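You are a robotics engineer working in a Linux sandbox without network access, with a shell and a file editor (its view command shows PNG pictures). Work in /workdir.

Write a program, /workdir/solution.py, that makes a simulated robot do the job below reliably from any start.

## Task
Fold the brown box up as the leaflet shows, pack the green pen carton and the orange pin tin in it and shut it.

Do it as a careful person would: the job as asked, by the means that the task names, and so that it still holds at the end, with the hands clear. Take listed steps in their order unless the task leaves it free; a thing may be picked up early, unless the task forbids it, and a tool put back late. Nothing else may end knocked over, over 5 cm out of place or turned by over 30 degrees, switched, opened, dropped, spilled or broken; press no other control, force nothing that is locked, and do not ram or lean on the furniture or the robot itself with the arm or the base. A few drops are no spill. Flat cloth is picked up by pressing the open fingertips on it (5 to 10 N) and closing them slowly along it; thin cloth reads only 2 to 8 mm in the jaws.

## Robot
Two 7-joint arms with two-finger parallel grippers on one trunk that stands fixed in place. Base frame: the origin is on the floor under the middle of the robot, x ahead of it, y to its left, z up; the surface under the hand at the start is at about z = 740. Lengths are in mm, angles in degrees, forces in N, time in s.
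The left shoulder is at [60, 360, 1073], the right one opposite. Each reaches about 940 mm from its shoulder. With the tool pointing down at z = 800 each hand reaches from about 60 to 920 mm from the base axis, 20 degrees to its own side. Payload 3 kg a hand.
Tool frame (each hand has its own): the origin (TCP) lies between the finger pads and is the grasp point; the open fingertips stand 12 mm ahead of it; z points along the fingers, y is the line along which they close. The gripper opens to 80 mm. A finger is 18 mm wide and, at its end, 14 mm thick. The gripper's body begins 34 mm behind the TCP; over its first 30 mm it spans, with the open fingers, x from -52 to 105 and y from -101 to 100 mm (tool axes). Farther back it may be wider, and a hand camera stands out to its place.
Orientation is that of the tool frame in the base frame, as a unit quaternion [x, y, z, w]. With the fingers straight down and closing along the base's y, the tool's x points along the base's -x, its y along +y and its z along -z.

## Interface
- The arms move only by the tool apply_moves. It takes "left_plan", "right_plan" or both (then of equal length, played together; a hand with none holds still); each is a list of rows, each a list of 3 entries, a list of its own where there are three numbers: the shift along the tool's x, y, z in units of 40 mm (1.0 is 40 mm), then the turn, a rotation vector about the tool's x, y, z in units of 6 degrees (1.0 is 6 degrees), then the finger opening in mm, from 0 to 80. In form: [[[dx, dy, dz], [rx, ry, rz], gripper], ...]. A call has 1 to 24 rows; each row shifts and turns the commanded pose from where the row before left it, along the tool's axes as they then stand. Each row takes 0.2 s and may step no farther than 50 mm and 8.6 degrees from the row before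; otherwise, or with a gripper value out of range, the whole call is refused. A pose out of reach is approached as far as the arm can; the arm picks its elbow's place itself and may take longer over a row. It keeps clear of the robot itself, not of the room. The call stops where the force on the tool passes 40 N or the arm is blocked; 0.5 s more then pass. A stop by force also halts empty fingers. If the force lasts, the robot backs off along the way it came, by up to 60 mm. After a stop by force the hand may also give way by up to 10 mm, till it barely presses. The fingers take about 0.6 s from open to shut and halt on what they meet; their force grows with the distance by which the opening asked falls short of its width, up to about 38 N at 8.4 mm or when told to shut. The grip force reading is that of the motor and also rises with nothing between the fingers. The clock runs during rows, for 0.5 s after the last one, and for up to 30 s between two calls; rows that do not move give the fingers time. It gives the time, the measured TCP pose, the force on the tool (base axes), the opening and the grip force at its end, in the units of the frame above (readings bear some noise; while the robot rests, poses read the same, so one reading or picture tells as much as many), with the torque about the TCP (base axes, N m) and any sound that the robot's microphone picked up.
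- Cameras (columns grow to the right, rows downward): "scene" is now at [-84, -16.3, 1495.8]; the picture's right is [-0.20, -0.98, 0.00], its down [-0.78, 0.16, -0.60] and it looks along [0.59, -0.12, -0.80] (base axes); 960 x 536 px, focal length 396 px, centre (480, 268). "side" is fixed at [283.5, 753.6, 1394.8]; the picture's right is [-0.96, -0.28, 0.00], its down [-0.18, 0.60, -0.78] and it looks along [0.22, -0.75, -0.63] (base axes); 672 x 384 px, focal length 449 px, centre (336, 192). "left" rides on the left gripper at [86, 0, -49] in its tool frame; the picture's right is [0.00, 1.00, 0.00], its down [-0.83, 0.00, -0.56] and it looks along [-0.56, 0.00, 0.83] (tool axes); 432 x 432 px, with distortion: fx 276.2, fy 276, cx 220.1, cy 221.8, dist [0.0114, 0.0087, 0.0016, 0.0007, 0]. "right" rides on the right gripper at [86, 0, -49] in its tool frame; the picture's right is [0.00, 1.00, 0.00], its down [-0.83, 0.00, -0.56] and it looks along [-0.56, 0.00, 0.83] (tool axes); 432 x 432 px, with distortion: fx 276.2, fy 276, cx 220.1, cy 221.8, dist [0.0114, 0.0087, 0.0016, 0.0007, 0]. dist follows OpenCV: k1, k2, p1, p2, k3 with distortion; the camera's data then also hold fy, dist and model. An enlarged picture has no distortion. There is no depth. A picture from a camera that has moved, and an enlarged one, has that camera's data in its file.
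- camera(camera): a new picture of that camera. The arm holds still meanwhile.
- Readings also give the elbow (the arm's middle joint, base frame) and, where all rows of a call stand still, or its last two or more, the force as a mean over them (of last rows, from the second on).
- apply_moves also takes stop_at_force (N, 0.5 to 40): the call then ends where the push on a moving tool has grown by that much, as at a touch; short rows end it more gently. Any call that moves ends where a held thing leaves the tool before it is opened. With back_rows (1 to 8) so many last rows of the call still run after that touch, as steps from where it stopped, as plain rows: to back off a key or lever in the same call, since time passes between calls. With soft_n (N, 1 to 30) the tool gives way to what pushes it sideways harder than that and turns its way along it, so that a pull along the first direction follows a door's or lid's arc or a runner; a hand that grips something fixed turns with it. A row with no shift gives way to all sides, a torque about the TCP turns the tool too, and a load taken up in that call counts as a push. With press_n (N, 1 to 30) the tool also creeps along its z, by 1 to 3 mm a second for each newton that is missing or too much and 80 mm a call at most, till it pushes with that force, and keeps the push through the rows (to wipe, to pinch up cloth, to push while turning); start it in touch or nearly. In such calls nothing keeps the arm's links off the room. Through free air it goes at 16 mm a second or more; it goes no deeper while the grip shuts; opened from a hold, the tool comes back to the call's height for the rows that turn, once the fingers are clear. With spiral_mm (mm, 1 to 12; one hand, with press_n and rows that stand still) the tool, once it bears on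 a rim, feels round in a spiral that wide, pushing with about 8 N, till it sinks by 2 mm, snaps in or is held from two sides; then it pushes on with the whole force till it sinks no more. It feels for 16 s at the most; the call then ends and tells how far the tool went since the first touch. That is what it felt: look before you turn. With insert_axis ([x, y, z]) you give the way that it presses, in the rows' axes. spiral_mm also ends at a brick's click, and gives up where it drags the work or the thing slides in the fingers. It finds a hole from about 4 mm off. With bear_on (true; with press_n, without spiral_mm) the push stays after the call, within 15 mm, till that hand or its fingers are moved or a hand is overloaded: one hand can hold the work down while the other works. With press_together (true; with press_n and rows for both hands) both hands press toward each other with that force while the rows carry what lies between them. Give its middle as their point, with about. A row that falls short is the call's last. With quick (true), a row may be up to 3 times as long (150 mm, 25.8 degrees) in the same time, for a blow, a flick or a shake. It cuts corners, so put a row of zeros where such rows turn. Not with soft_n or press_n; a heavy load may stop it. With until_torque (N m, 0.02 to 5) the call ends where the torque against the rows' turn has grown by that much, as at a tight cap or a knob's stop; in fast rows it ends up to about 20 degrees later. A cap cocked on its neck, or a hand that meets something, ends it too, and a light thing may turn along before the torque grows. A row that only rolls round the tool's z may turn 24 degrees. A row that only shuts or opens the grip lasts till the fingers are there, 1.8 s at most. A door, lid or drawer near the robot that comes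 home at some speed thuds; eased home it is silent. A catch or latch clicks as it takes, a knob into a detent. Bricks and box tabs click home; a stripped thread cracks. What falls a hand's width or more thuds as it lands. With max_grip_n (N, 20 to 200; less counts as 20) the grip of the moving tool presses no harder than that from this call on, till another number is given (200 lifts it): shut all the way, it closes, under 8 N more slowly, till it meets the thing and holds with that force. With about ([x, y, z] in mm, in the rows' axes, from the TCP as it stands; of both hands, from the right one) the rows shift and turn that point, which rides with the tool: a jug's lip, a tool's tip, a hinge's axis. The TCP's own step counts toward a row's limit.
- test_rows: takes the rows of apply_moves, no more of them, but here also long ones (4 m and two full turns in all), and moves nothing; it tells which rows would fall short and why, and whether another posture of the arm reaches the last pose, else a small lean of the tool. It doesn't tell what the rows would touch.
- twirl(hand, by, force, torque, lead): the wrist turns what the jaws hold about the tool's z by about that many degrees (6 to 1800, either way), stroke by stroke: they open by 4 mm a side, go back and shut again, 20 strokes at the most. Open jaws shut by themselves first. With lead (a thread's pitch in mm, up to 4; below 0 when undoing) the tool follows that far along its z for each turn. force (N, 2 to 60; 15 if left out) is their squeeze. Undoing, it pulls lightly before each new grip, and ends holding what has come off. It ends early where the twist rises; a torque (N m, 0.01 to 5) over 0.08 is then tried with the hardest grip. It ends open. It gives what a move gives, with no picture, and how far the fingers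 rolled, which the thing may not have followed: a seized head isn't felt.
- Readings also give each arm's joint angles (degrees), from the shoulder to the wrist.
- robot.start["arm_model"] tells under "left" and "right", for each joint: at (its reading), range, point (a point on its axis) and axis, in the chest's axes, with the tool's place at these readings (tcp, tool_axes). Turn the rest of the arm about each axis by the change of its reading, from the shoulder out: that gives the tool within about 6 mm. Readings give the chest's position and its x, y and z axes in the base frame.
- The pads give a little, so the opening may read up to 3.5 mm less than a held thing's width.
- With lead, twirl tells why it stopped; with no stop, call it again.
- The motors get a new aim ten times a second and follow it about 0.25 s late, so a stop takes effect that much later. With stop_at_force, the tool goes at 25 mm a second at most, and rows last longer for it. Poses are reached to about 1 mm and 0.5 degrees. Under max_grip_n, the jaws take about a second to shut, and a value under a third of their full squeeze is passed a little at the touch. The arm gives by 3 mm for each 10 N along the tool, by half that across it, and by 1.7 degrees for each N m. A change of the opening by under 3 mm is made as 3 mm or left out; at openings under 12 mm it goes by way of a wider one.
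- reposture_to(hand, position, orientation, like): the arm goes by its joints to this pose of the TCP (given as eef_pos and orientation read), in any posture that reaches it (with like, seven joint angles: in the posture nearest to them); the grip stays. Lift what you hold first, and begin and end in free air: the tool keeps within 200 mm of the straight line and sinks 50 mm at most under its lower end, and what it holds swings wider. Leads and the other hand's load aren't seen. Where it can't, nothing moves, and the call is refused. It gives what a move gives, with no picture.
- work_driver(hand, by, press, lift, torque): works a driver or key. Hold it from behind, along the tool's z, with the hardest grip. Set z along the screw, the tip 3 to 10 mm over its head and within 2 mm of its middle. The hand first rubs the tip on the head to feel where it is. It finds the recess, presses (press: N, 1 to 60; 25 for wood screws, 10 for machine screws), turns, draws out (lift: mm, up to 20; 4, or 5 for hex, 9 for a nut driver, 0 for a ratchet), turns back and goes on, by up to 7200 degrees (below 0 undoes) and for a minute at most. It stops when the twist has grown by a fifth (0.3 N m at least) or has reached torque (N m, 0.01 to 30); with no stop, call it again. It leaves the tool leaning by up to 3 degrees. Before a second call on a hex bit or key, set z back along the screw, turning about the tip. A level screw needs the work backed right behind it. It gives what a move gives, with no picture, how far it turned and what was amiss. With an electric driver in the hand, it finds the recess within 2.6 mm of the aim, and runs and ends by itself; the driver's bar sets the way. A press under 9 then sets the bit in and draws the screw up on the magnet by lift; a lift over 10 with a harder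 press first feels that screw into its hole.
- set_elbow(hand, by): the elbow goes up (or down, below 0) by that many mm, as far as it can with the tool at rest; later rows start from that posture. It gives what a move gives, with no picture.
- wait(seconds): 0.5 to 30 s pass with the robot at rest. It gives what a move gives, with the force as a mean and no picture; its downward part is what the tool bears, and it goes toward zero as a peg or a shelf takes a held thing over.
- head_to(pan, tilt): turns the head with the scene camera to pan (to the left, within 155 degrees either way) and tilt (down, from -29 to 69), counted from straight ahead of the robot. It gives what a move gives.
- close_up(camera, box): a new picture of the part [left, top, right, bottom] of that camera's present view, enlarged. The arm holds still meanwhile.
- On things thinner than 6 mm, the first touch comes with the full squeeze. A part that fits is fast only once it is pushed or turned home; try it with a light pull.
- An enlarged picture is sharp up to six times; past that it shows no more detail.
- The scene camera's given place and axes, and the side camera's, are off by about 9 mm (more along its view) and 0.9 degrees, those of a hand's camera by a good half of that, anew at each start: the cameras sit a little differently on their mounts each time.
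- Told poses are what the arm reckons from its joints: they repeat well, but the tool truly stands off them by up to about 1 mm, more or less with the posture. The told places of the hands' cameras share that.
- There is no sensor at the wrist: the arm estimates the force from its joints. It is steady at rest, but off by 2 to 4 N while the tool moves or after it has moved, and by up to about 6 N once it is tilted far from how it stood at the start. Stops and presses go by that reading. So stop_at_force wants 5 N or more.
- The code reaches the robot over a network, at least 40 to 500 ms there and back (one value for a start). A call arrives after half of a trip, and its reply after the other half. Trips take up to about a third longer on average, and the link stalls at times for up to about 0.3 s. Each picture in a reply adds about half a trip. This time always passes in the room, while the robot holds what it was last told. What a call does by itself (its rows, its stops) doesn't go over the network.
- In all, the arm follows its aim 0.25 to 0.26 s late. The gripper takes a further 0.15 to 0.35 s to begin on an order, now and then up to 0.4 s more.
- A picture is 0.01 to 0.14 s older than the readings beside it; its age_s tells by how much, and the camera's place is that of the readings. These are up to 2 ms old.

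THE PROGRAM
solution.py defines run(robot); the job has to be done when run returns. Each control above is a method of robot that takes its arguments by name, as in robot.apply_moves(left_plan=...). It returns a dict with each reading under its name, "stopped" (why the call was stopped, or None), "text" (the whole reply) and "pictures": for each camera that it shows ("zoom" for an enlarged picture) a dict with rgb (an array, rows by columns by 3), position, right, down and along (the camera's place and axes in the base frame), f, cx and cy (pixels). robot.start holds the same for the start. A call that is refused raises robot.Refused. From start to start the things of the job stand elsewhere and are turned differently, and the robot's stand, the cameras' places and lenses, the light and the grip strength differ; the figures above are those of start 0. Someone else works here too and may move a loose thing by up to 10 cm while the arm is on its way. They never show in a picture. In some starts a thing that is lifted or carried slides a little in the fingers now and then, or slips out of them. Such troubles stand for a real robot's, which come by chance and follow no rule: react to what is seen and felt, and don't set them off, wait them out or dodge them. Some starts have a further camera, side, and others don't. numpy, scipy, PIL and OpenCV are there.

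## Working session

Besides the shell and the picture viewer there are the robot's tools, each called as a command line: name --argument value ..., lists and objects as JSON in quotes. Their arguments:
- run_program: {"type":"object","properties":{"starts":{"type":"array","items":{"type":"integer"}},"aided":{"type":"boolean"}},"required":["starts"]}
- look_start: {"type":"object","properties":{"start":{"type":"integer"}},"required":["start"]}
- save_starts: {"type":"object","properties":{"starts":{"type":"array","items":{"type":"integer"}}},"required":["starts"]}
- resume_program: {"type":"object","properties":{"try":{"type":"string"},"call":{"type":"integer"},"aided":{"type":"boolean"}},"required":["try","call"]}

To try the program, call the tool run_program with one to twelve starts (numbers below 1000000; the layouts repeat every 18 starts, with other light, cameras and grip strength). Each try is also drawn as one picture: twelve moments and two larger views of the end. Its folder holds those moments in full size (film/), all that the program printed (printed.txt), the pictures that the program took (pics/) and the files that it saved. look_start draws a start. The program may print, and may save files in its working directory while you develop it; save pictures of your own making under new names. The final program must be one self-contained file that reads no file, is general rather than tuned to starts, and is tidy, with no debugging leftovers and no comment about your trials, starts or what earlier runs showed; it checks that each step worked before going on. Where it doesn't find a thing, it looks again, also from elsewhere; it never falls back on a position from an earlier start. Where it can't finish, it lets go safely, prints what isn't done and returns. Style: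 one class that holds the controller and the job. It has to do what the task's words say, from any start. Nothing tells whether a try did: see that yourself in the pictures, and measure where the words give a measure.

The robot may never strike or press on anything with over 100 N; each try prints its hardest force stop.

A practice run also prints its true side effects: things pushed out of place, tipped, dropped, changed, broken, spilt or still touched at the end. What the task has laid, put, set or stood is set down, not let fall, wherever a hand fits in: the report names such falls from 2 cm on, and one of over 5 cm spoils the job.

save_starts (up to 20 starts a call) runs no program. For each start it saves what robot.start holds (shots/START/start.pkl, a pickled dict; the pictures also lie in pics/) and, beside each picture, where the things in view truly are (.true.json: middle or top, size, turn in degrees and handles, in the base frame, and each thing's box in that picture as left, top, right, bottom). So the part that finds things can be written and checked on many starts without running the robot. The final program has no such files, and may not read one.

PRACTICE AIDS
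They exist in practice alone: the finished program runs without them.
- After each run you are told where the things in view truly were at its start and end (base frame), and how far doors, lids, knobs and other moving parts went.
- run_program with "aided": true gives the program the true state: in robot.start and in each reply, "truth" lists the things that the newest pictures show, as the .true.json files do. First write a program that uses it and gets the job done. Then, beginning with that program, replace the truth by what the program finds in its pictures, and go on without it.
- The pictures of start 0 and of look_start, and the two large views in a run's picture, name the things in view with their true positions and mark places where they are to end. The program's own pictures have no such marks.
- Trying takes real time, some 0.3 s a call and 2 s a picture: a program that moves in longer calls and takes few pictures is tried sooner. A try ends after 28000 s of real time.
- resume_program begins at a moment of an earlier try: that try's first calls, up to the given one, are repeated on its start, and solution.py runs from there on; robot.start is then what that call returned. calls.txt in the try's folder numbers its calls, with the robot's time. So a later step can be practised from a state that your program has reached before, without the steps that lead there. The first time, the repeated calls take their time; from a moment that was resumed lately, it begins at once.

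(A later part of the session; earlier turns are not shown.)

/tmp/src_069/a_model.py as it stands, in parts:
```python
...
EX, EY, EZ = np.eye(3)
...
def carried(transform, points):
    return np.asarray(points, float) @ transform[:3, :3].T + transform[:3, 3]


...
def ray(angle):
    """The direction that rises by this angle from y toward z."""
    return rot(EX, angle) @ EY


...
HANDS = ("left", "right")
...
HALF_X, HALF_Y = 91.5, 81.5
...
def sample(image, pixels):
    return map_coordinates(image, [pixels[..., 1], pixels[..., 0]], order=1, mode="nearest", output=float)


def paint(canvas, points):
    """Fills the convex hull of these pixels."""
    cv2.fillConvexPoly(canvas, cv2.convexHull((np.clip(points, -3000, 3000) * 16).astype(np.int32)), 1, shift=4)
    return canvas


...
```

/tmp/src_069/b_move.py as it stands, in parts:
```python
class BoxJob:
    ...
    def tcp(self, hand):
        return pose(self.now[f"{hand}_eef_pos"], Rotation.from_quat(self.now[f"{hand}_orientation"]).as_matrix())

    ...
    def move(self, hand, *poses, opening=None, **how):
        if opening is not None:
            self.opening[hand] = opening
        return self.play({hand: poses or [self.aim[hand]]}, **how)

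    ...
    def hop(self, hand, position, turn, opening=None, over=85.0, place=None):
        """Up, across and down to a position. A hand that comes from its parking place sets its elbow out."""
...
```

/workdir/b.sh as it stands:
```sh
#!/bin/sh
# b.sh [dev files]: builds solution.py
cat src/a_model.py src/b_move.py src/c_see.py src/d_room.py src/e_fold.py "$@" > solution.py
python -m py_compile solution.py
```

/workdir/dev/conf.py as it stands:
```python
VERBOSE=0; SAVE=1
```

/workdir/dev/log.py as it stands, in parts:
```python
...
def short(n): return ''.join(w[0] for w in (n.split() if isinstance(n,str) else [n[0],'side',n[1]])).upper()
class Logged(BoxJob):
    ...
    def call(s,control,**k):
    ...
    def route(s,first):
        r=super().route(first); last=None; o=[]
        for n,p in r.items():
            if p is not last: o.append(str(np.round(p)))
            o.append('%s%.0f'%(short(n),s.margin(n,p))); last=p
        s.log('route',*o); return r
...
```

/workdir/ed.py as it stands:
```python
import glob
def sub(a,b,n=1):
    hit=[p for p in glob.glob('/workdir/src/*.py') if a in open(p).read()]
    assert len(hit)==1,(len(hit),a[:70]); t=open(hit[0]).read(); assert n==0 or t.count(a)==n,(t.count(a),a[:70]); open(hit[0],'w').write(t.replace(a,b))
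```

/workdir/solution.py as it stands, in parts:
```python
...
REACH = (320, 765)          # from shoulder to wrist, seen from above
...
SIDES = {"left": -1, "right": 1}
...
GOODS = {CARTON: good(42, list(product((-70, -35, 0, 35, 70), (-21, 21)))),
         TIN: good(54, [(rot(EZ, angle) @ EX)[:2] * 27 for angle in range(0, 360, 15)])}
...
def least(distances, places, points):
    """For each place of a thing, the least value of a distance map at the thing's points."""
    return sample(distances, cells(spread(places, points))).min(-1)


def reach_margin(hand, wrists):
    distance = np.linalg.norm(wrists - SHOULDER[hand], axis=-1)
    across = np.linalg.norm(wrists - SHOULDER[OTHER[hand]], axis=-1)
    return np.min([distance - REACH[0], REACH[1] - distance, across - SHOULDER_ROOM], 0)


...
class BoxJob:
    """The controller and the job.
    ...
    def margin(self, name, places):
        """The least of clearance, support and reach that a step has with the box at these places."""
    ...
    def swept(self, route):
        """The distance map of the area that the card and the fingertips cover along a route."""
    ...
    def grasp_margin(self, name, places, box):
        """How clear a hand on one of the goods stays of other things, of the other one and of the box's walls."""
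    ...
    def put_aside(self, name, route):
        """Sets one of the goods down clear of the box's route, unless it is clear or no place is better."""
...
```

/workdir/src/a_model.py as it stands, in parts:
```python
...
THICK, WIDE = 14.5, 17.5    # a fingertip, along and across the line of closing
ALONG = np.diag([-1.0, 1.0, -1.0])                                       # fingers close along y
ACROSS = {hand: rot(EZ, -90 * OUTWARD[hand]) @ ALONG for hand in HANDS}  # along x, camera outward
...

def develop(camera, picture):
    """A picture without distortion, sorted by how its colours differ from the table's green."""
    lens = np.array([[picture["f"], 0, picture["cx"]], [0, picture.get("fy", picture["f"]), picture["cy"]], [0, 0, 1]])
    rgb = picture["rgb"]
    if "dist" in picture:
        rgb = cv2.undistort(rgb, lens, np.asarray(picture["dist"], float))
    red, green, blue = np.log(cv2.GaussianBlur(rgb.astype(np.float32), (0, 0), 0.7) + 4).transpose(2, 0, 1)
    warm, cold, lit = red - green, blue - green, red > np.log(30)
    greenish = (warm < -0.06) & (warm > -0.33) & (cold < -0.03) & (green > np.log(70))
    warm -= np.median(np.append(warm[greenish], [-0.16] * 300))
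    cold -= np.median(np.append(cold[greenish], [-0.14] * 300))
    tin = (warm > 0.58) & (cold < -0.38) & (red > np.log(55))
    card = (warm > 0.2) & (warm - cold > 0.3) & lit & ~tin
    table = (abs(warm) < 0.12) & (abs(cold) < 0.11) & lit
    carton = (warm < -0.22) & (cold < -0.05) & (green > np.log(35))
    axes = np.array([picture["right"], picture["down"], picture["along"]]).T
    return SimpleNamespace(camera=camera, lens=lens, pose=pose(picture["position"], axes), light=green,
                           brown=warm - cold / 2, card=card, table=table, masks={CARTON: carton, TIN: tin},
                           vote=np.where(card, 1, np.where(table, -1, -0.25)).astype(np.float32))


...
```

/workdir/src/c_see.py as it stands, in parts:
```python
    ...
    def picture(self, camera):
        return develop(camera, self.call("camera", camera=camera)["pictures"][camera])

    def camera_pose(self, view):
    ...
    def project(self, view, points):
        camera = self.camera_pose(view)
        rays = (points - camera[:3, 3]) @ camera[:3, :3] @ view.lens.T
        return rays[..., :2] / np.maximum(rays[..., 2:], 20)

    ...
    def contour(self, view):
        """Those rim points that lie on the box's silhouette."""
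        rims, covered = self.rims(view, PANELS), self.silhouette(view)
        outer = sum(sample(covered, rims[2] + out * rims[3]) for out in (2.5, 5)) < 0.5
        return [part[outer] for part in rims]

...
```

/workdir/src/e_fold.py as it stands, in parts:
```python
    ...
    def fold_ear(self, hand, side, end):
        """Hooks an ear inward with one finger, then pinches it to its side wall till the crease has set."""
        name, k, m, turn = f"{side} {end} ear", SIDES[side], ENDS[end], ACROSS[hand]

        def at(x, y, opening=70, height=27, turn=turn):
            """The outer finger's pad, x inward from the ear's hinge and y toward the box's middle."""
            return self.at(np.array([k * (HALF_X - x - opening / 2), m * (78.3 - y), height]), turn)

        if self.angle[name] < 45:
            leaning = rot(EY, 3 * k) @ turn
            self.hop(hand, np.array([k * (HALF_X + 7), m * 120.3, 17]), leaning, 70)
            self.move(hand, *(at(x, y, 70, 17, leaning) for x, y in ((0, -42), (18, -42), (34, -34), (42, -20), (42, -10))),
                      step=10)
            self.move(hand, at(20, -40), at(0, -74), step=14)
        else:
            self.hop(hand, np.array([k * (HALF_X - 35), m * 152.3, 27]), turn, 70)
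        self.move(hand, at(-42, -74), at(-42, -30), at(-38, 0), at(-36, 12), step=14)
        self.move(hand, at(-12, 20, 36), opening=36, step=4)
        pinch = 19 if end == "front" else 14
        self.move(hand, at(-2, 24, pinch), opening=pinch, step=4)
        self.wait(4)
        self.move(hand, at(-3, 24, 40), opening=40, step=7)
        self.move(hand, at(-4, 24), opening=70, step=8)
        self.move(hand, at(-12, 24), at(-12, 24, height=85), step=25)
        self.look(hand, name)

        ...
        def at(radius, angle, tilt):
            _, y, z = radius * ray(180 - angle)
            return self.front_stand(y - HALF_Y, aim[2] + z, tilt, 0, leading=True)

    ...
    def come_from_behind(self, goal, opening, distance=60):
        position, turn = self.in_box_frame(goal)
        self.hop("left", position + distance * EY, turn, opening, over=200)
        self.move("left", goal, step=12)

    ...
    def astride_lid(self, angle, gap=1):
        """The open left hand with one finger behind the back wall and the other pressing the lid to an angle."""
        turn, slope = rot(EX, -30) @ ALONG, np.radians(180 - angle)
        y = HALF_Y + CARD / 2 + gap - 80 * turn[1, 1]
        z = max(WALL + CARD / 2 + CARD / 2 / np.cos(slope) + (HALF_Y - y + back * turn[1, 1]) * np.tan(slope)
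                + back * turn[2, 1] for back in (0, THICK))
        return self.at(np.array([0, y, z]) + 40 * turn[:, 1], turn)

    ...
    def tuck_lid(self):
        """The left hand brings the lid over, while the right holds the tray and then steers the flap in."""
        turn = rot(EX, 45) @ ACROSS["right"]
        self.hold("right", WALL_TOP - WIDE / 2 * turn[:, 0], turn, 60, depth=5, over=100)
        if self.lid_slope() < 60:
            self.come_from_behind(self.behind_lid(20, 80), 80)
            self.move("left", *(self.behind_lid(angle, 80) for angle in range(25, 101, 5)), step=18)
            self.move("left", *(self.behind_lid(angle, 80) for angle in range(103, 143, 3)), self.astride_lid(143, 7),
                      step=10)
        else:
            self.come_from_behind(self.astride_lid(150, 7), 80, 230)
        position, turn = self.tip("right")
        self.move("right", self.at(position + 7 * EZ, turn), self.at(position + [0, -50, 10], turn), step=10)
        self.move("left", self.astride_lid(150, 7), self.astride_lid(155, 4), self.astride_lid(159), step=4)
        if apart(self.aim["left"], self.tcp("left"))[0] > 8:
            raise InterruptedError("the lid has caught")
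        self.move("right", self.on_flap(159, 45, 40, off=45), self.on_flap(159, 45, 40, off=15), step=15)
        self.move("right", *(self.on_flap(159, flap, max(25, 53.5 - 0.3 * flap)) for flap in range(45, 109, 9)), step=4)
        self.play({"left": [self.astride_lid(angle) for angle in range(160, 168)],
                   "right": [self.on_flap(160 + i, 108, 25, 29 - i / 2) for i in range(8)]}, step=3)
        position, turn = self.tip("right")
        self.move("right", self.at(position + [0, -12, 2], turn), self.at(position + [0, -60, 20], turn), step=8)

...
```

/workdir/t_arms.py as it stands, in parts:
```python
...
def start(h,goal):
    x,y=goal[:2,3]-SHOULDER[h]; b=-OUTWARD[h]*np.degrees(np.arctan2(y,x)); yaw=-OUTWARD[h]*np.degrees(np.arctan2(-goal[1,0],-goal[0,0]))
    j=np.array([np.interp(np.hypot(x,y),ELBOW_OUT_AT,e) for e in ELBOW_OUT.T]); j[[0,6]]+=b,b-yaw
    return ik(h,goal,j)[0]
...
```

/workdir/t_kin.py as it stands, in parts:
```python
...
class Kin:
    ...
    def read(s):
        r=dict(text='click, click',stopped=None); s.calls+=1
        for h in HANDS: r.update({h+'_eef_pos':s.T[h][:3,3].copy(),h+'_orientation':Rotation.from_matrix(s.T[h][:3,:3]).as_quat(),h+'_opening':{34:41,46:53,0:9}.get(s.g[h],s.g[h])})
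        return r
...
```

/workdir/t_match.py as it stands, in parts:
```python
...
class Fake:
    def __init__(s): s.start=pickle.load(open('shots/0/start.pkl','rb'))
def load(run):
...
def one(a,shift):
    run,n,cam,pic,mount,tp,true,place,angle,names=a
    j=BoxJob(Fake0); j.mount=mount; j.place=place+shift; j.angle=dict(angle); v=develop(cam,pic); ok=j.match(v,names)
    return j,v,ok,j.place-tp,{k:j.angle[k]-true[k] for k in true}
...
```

```bash
cd /workdir; cat > t_tmp.py <<'EOF'
from t_match import *
A=[a for a in load('071_start15') if a[1] in (266,276,317,357)]
ims=[]
for a in A:
    j,v,ok,e,ea=one(a,np.zeros(3))
    _,_,px,nm=j.contour(v); ins,out=(sample(v.vote,px+o*nm) for o in(-3,3))
    r=(ins>.5)&(out<0); w=(ins<-.7)|(out>.7); print(a[1],a[-1],ok,r.sum(),w.sum(),(ins<-.7).sum(),(out>.7).sum(),len(px))
    im=cv2.undistort(a[3]['rgb'],v.lens,np.array(a[3]['dist']))[...,::-1].copy()
    m=im.copy(); m[v.table]=(0,160,0); m[v.card]=(0,120,220); im=cv2.addWeighted(im,.5,m,.5,0)
    for p,ri,wi in zip(px,r,w): cv2.circle(im,tuple(int(x) for x in p),2,(255,0,0) if ri else (0,0,255) if wi else (255,255,255),-1)
    ims.append(im)
cv2.imwrite('m0.png',np.hstack(ims[:3]))
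EOF
python t_tmp.py
```

```text
266 [] True 99 38 38 0 259
276 ['left lid wing'] False 100 40 40 0 261
317 ['left lid wing'] False 97 42 42 0 260
357 ['right lid wing'] False 98 40 40 0 259
```

View /workdir/m0.png

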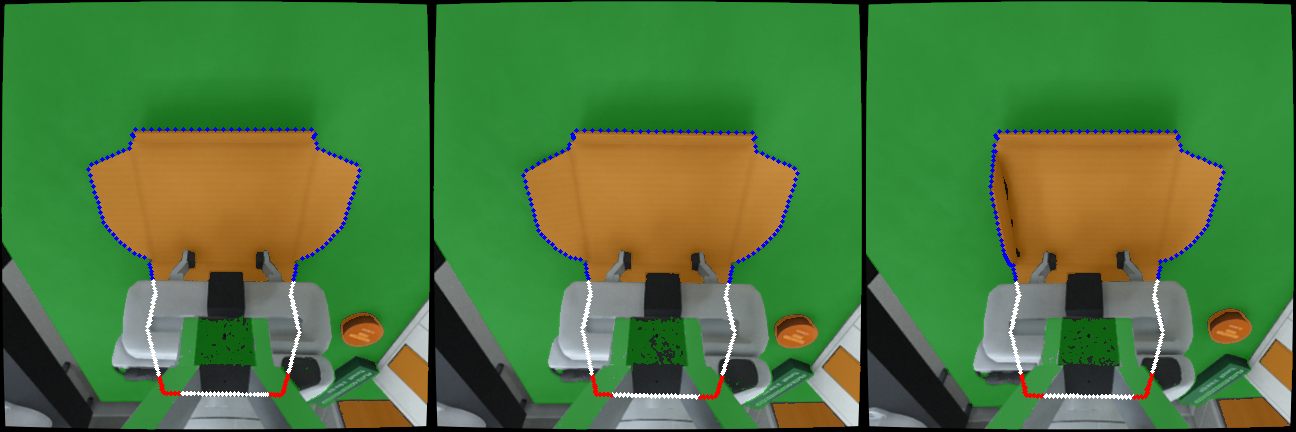

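```bash
cd /workdir; cat > /tmp/e.py <<'EOF'
from ed import sub
sub('''        return develop(camera, self.call("camera", camera=camera)["pictures"][camera])
''','''        view = develop(camera, self.call("camera", camera=camera)["pictures"][camera])
        for side in (-1, 1) if camera in HANDS else ():  # the fingers mirror the table's colour
            finger = (FINGER + self.now[f"{camera}_opening"] / 2 * EY) * (1, side, 1)
            covered = paint(np.zeros(view.card.shape, np.uint8), self.project(view, carried(self.tcp(camera), finger)))
            view.vote[covered > 0] = UNSURE
        return view
''')
sub('''np.where(table, -1, -0.25))''','''np.where(table, -1, UNSURE))''')
sub('''def develop(camera, picture):''','''UNSURE = -0.25  # a pixel's vote where it shows neither card (1) nor table (-1)


def develop(camera, picture):''')
sub('''ALONG = np.diag(''','''FINGER = np.array([(x, y, z) for x in (-10, 10) for y, z in ((-1, 13), (16, 13), (-1, -26), (32, -26))], float)
ALONG = np.diag(''')
sub('''            self.hop(hand, np.array([k * (HALF_X + 7), m * 120.3, 17]), leaning, 70)
''','''            tip = 59 * ray(self.angle[name])[2]
            self.hop(hand, np.array([k * (HALF_X + min(7, 25 - tip)), m * 120.3, 17]), leaning, 70)
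''')
sub('''        self.move(hand, at(-42, -74), at(-42, -30), at(-38, 0), at(-36, 12), step=14)
''','''        self.move(hand, *(at(x, y, 56) for x, y in ((-42, -74), (-42, -42), (-26, -5), (-22, 12))), opening=56, step=14)
''')
sub('''self.come_from_behind(self.astride_lid(150, 7), 80, 230)''','''self.come_from_behind(self.astride_lid(141, 7), 80, 230)''')
EOF
PYTHONPATH=. python /tmp/e.py; ./b.sh dev/log.py; cat t_plan.py | head -60; grep route runs/071_start7/log.txt | head -5
```

```text
import pickle,sys,time,json,numpy as np,cv2
exec(open('solution.py').read())
np.set_printoptions(precision=0,suppress=True,linewidth=200)
class Fake:
    def __init__(s,i): s.start=pickle.load(open(f'shots/{i}/start.pkl','rb'))
def setup(i):
    j=BoxJob(Fake(i)); v=develop('scene',j.robot.start['pictures']['scene']); tr={t['name']:t for t in json.load(open(f'shots/{i}/pics/000_scene.true.json'))['things']}
    ok=j.search(v); tp=np.array([*tr['brown box']['centre'][:2],tr['brown box']['yaw']]); err=j.place-tp
    v.pose=frame(tp)@np.linalg.inv(frame(j.place))@v.pose; j.place=tp
    j.overview=lambda *a:v; j.survey(); return j,v,tr,ok,err
def first(j):
    M={c:j.margin(c,j.place) for c in product(SIDES,HANDS)}; c=max(M,key=lambda c:min(M[c],30)+12*(c[1]=='right')); return c,M
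if __name__=='__main__':
  ims=[]; rng=np.random.default_rng(0)
  for i in range(18):
    j,v,tr,ok,err=setup(i); t=time.time(); c,M=first(j); R=j.route([c,*((o,'right') for o in SIDES if o!=c[0]),'front']); dt=time.time()-t; area=j.swept(R)
    print(i,j.place,[round(m) for m in M.values()],end=' | '); last=j.place
    for n,p in R.items():
        if p is not last: print(p,end=' ')
        print(short(n),'%.0f'%j.margin(n,p),end=' '); last=p
    im=np.dstack([j.from_above(v,j.robot.start['pictures']['scene']['rgb'][...,c]) for c in(2,1,0)]).astype('u1'); im[j.clear<0]=im[j.clear<0]//2+np.array([0,0,120],'u1'); im[abs(j.support)<4]=(255,255,0); im[abs(area)<4]=(255,0,255)
    for n in GOODS:
        if n not in j.goods: print('NO',n,end=''); continue
        print('|',end=' ')
        if least(area,j.goods[n],GOODS[n].outline)<5:
            j.pick=lambda n:0; j.locate=lambda n:j.goods[n]
            def put(n,p,*a,**k): j.goods[n]=p
            j.put=put; g=j.goods[n]; j.put_aside(n,R); p=j.goods[n]
            print(p,'%.0f %.0f %.0f'%(least(area,p,GOODS[n].outline),least(j.support,p,GOODS[n].outline),j.grasp_margin(n,p[None],R['lid'])[0]),end='')
        cv2.polylines(im,[cv2.convexHull(cells(spread(j.goods[n],GOODS[n].outline)).astype('i4'))],True,(0,255,255),1)
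    P=j.place+np.array([rot(EZ,a)@EX*100 for a in range(0,360,45)]); P=P[j.clearance(P,np.c_[FLAT,np.zeros(10)])>0]
    print(' moved',np.max([j.margin(c,P) for c in M],0).min().round())
    for n,p in R.items(): cv2.polylines(im,[cells(spread(p,band(91,-81,81))).astype('i4')],True,(255,255,255) if n not in ORDER[1:] else (0,0,0),1)
    im=np.ascontiguousarray(im.transpose(1,0,2)[::-1,::-1]); cv2.putText(im,str(i),(3,20),0,.7,(0,255,255),2); ims.append(im)
  cv2.imwrite('m0.png',np.vstack([np.hstack(ims[i:i+4]) for i in range(0,16,4)]+[np.hstack(ims[16:]+[ims[0]*0]*2)])); print(dt)
  25   41.3 route [575. 239.  -0.] LSR5 [540. -20.   0.] RSR31 F40 BE51 LF93 LLW33 [500. -20.   0.] RLW35 L46
 101  185.5 route [540. -20.   0.] RSR31 F40 BE51 LF93 LLW33 [500. -20.   0.] RLW35 L46
 119  223.1 route [540. -19.   0.] RSR31 F40 BE52 LF94 LLW32 [500. -20.   0.] RLW35 L46
 145  274.4 route [541. -20.  -0.] RSR30 F40 BE50 LF92 LLW34 [500. -20.   0.] RLW35 L46
 174  335.2 route [540. -22.  -1.] F38 BE49 LF90 LLW35 [500. -20.   0.] RLW35 L46
```

```bash
cd /workdir; python t_plan.py
```

```text
0 [574.  65. -14.] [14, 1, -67, -59] | LSL 14 [490.  80. -18.] RSR 31 F 83 BE 75 LF 56 LLW 33 [490.  80.   0.] RLW 45 L 84 | [ 672. -192.   30.] 45 33 20|  moved 11.0
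1 [479.  23.   1.] [40, 40, 40, 40] | LSR 40 RSR 40 F 37 BE 32 LF 37 [500. -90.   0.] LLW 34 RLW 32 L 49 | |  moved -63.0
2 [463. 215. -18.] [-62, -5, -57, -29] | LSR -5 [430.  30. -12.] RSR 33 F 33 BE 25 LF 40 [530. -60.   6.] LLW 29 [390.   0.   0.] RLW 31 L 33 | [684. -96.  75.] 22 16 13| [ 768. -132.   45.] 108 26 10 moved -22.0
3 [418. 165.   2.] [-83, 30, 67, -8] | LSR 30 [490. 110. -18.] RSR 41 F 54 BE 54 LF 33 LLW 33 [480. 100.   0.] RLW 31 L 109 | [684. -48.  45.] 33 37 21| [756. -84. -30.] 106 38 16 moved -18.0
4 [413.  92. -17.] [-55, 33, -38, -25] | LSR 33 [340. -10.   0.] RSR 32 [430.   0.   0.] F 22 BE 22 LF 50 [ 360. -200.    0.] LLW 34 RLW 37 [ 410. -200.    0.] L 37 | [ 612. -264.   30.] 35 42 32| [ 708. -300.  105.] 163 35 25 moved -19.0
5 [493. 136.   8.] [2, 60, 4, -30] | LSR 60 [470.  40.   0.] RSR 32 F 78 BE 33 LF 82 [ 480. -110.    0.] LLW 31 RLW 28 L 38 | [ 780. -180.    0.] 99 32 21|  moved -18.0
6 [535. 147.  23.] [1, 57, 16, -88] | LSR 57 [490.  60.   0.] RSR 33 F 30 BE 43 LF 88 [570. -10.  12.] LLW 31 RLW 32 L 34 | [756. -72.  30.] 16 18 12| [732.   0. -15.] 7 116 3 moved -9.0
7 [574. 239.   0.] [1, 6, -51, -144] | LSR 6 [540. -20.   0.] RSR 31 F 43 BE 54 LF 93 LLW 33 [500. -20.   0.] RLW 35 L 46 | [ 768. -132.   75.] 32 28 21| [744. -12.  30.] -11 194 -2 moved -42.0
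8 [538. 124. -23.] [31, -14, -65, -58] | LSL 31 [ 500. -120.    0.] RSR 35 F 32 BE 29 LF 61 LLW 53 [490. -20.   0.] RLW 32 L 36 | [ 792. -144.  105.] 67 34 2|  moved -41.0
9 [372. 118.   0.] [-85, 36, 80, -28] | LSR 36 [440.   0.   0.] RSR 38 F 30 BE 30 LF 60 [ 440. -150.    0.] LLW 33 RLW 35 L 58 | [ 648. -204.   30.] 37 33 38| [672. -84.   0.] 24 179 17 moved -17.0
10 [418. 260. -17.] [-118, -43, 20, -7] | RSL 20 [500. 120.   0.] LSR 43 F 64 BE 32 LF 35 [540. -20.   0.] LLW 32 [450. -20.   0.] RLW 31 L 32 | [708. -36.  75.] 34 31 39| [756. -96. -30.] 91 17 8 moved -48.0
11 [427. 126.   6.] [-45, 39, -50, -58] | LSR 39 [370. -60.   0.] RSR 32 [450. -30.   6.] F 31 BE 25 LF 35 [ 440. -130.   18.] LLW 31 RLW 30 [ 440. -130.    0.] L 52 | [ 672. -156.   90.] 38 55 37| [ 756. -132.  -30.] 117 122 25 moved -28.0
12 [441. 186. -11.] [-79, 12, -51, -50] | LSR 12 [440.  10.   0.] RSR 29 F 36 BE 22 LF 60 [ 500. -100.   12.] LLW 32 [390.  30.   0.] RLW 33 L 38 | [ 672. -120.   75.] 31 37 20| [756. -96. -30.] 111 107 21 moved -27.0
13 [410. 121. -18.] [-75, 20, 40, 28] | RSR 28 LSR 20 F 30 [ 460. -130.    0.] BE 27 LF 27 LLW 27 RLW 27 L 30 | [ 684. -108.  120.] 35 66 20|  moved -58.0
14 [580.  28. -13.] [64, 5, -35, -35] | LSL 64 [500. -80.   0.] RSR 29 F 31 BE 54 LF 64 LLW 28 RLW 64 L 49 | [ 780. -144.   90.] 49 67 13|  moved 14.0
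15 [449.   3. -20.] [30, 25, 31, 76] | RSR 76 LSR 25 [530. -40.   0.] F 63 BE 105 LF 133 LLW 32 RLW 53 L 102 | [ 732. -180.   60.] 18 27 16| [732. -24.   0.] 27 227 12 moved -27.0
16 [478. 103.  -8.] [-7, 33, 30, 31] | LSR 33 RSR 31 F 67 BE 33 LF 54 [ 490. -100.    0.] LLW 32 RLW 33 L 54 | [ 732. -180.    0.] 69 35 20|  moved -28.0
17 [448. 276. -13.] [-93, -18, -4, -50] | RSL -4 [490.  80.   0.] LSR 31 F 31 BE 31 LF 31 [580.   0.  18.] LLW 29 RLW 28 L 30 | [756. -60.  30.] 21 21 2| [312. -84. -15.] 4 18 54 moved -36.0
0.9589054584503174
```

View /workdir/m0.png

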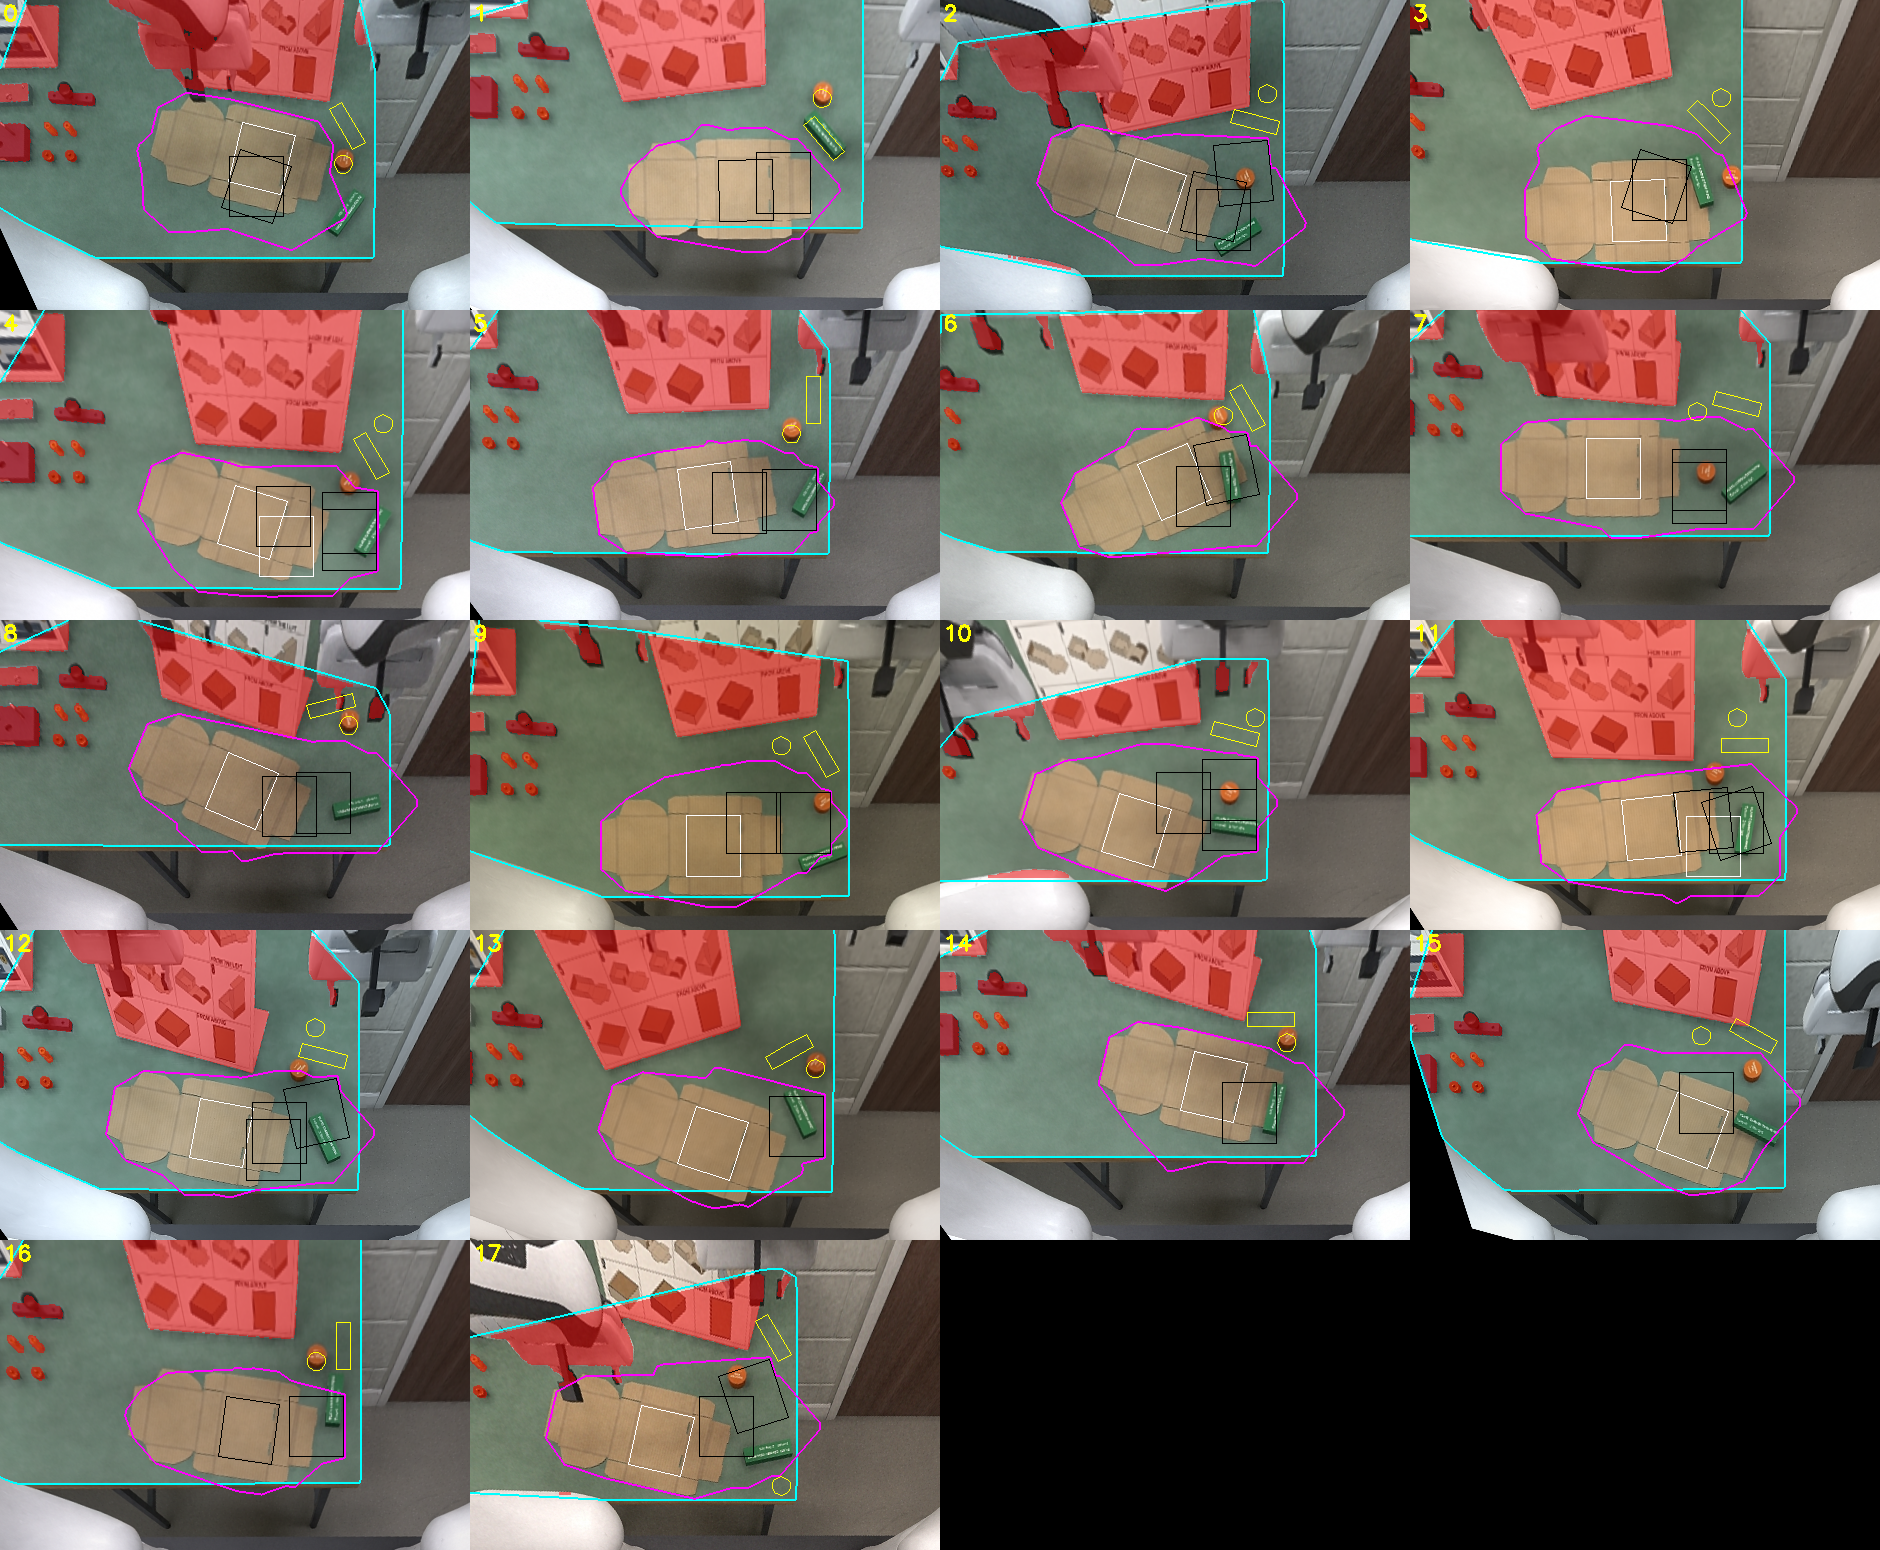

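```bash
cd /workdir; cat > /tmp/e.py <<'EOF'
from ed import sub
sub('''reach_margin("right", places[:, :2])]''','''reach_margin("right", places[:, :2], 790)]''')
sub('''def reach_margin(hand, wrists):''','''def reach_margin(hand, wrists, farthest=REACH[1]):''')
sub('''REACH[1] - distance,''','''farthest - distance,''')
sub('''range(240, 800, 12), range(-420''','''range(240, 840, 12), range(-420''')
EOF
PYTHONPATH=. python /tmp/e.py; ./b.sh dev/log.py; cat > t_aside.py <<'EOF'
import pickle,sys,time,glob,numpy as np,cv2
exec(open('solution.py').read())
np.set_printoptions(precision=0,suppress=True,linewidth=200)
class Fake: start=pickle.load(open('shots/0/start.pkl','rb'))
seen={}
for f in sorted(glob.glob('runs/0[4-9]*_start*/state2.pkl')): seen[int(f.split('start')[1].split('/')[0])]=f
for i,f in sorted(seen.items()):
    d=pickle.load(open(f,'rb')); j=BoxJob(Fake); j.place=d['place']; j.clear=d['clear']; j.support=d['support']; j.goods=d['goods']
    c=max(product(SIDES,HANDS),key=lambda c:min(j.margin(c,j.place),30)+12*(c[1]=='right'))
    R=j.route([c,*((o,'right') for o in SIDES if o!=c[0]),'front']); area=j.swept(R); print(i,f[5:8],end=' '); last=None
    for n,p in R.items():
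        if p is not last: print(p,end=' ')
        print(short(n)+'%.0f'%j.margin(n,p),end=' '); last=p
    j.pick=lambda n:0; j.locate=lambda n:j.goods[n]
    def put(n,p,*a,**k): j.goods[n]=p
    j.put=put; t=time.time()
    for n in GOODS:
        print('|',end=' ')
        if n in j.goods and least(area,j.goods[n],GOODS[n].outline)<5:
            j.put_aside(n,R); p=j.goods[n]
            print(p,'%.0f %.0f %.0f'%(least(area,p,GOODS[n].outline),least(j.support,p,GOODS[n].outline),j.grasp_margin(n,p[None],R['lid'])[0]),end='')
    print(' t%.1f'%(time.time()-t))
EOF
python t_aside.py
```

```text
0 071 [575.  64. -14.] LSL37 [490. -60.  -6.] RSR22 F34 BE104 LF129 LLW22 RLW37 L91 | [ 708. -180.   60.] 33 33 28| [ 792. -228.   45.] 123 29 19 t0.2
1 069 [479.  20.   1.] LSR38 RSR38 F37 BE29 LF37 [ 490. -100.    0.] LLW32 RLW33 L39 | |  t0.0
2 059 [465. 214. -18.] LSR-8 [430.  30. -12.] RSR31 F33 BE25 LF43 [530. -60.   6.] LLW31 [400. -40.   0.] RLW30 L31 | [684. -96.  75.] 22 16 16| [ 768. -132.   45.] 108 26 10 t0.2
3 066 [418. 166.   2.] LSR30 [490. 110. -18.] RSR41 F45 BE45 LF33 LLW33 [470.  90.   0.] RLW32 L111 | [696. -24.  60.] 31 39 30| [756. -72. -30.] 100 35 22 t0.2
4 069 [414.  91. -16.] LSR27 [340. -10.   0.] RSR30 [400.  50.   0.] F33 [ 410. -200.   12.] BE32 LF28 LLW34 RLW28 [ 410. -200.    0.] L37 | [ 624. -240.   30.] 31 39 24| [ 732. -264.  105.] 183 41 21 t0.2
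5 066 [492. 136.   8.] LSR61 [460.  20.   0.] RSR36 F58 BE35 LF72 [ 500. -100.    6.] LLW34 RLW28 L40 | [ 768. -132.   45.] 98 34 21|  t0.1
6 061 [535. 148.  24.] LSR47 [480.  70.   0.] RSR35 F31 BE29 LF87 [590.  10.  18.] LLW33 RLW32 L37 | [756. -72.  15.] 20 21 13| [732.   0.   0.] 3 104 -0 t0.2
7 071 [575. 239.  -0.] LSR5 [540. -20.   0.] RSR31 F40 BE51 LF93 LLW33 [500. -20.   0.] RLW35 L46 | [ 768. -120.   75.] 31 40 42| [ 816. -180.  -30.] 97 26 8 t0.2
8 066 [538. 123. -23.] LSL35 [ 500. -120.    0.] RSR33 F32 BE35 LF61 LLW53 [490. -30.   0.] RLW32 L36 | [ 792. -276.    0.] 65 35 22|  t0.1
9 069 [373. 119.   0.] LSR35 [440.   0.   0.] RSR35 F30 BE30 LF60 [ 440. -150.    0.] LLW33 RLW35 L49 | [ 648. -180.   45.] 35 37 21| [ 732. -228.   15.] 132 26 20 t0.2
10 069 [419. 261. -17.] RSL19 [500. 120.   0.] LSR43 F55 BE32 LF35 [540. -10.   0.] LLW29 [440. -10.   0.] RLW32 L39 | [708. -24.  75.] 33 34 49| [768. -72. -30.] 97 32 17 t0.2
11 069 [428. 126.   6.] LSR35 [370. -60.   0.] RSR30 [430.   0.   0.] F22 BE22 LF50 [ 430. -140.   18.] LLW32 RLW32 [ 430. -140.    0.] L50 | [ 648. -156.   60.] 36 51 21| [ 720. -180.  -30.] 116 71 21 t0.2
12 057 [441. 186. -11.] LSR12 [440.  10.   0.] RSR31 F36 BE24 LF60 [ 500. -100.   12.] LLW33 [390.  10.   0.] RLW30 L37 | [ 684. -120.   75.] 41 40 23| [768. -96. -30.] 122 110 21 t0.2
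13 071 [411. 120. -18.] RSR28 LSR22 F23 [ 460. -120.    0.] BE28 LF28 LLW24 RLW23 L31 | [684. -84. 120.] 32 78 27|  t0.1
14 071 [580.  27. -13.] LSL65 [500. -80.   0.] RSR27 F31 BE51 LF61 LLW28 RLW61 L46 | [ 804. -168.   75.] 93 40 21|  t0.1
15 071 [449.   3. -21.] RSR78 LSR24 [530. -40.   0.] F63 BE111 LF133 LLW32 RLW53 L102 | [ 732. -192.   60.] 20 21 16| [732. -12. -15.] 27 245 19 t0.2
16 071 [479. 104.  -8.] LSR32 RSR16 F67 BE35 LF51 [ 480. -110.    0.] LLW31 RLW29 L38 | [ 720. -180.    0.] 64 32 20|  t0.1
17 066 [448. 275. -13.] RSL16 [540.  70.  -6.] LSR26 F31 BE31 LF41 LLW30 [510.  70.   0.] RLW34 L102 | [324. -48. 105.] 14 12 3| [732. -72.  45.] 30 38 32 t0.2
```

```bash
cd /workdir; ./b.sh dev/log.py; cat dev/conf.py
```

```text
VERBOSE=0; SAVE=1
```

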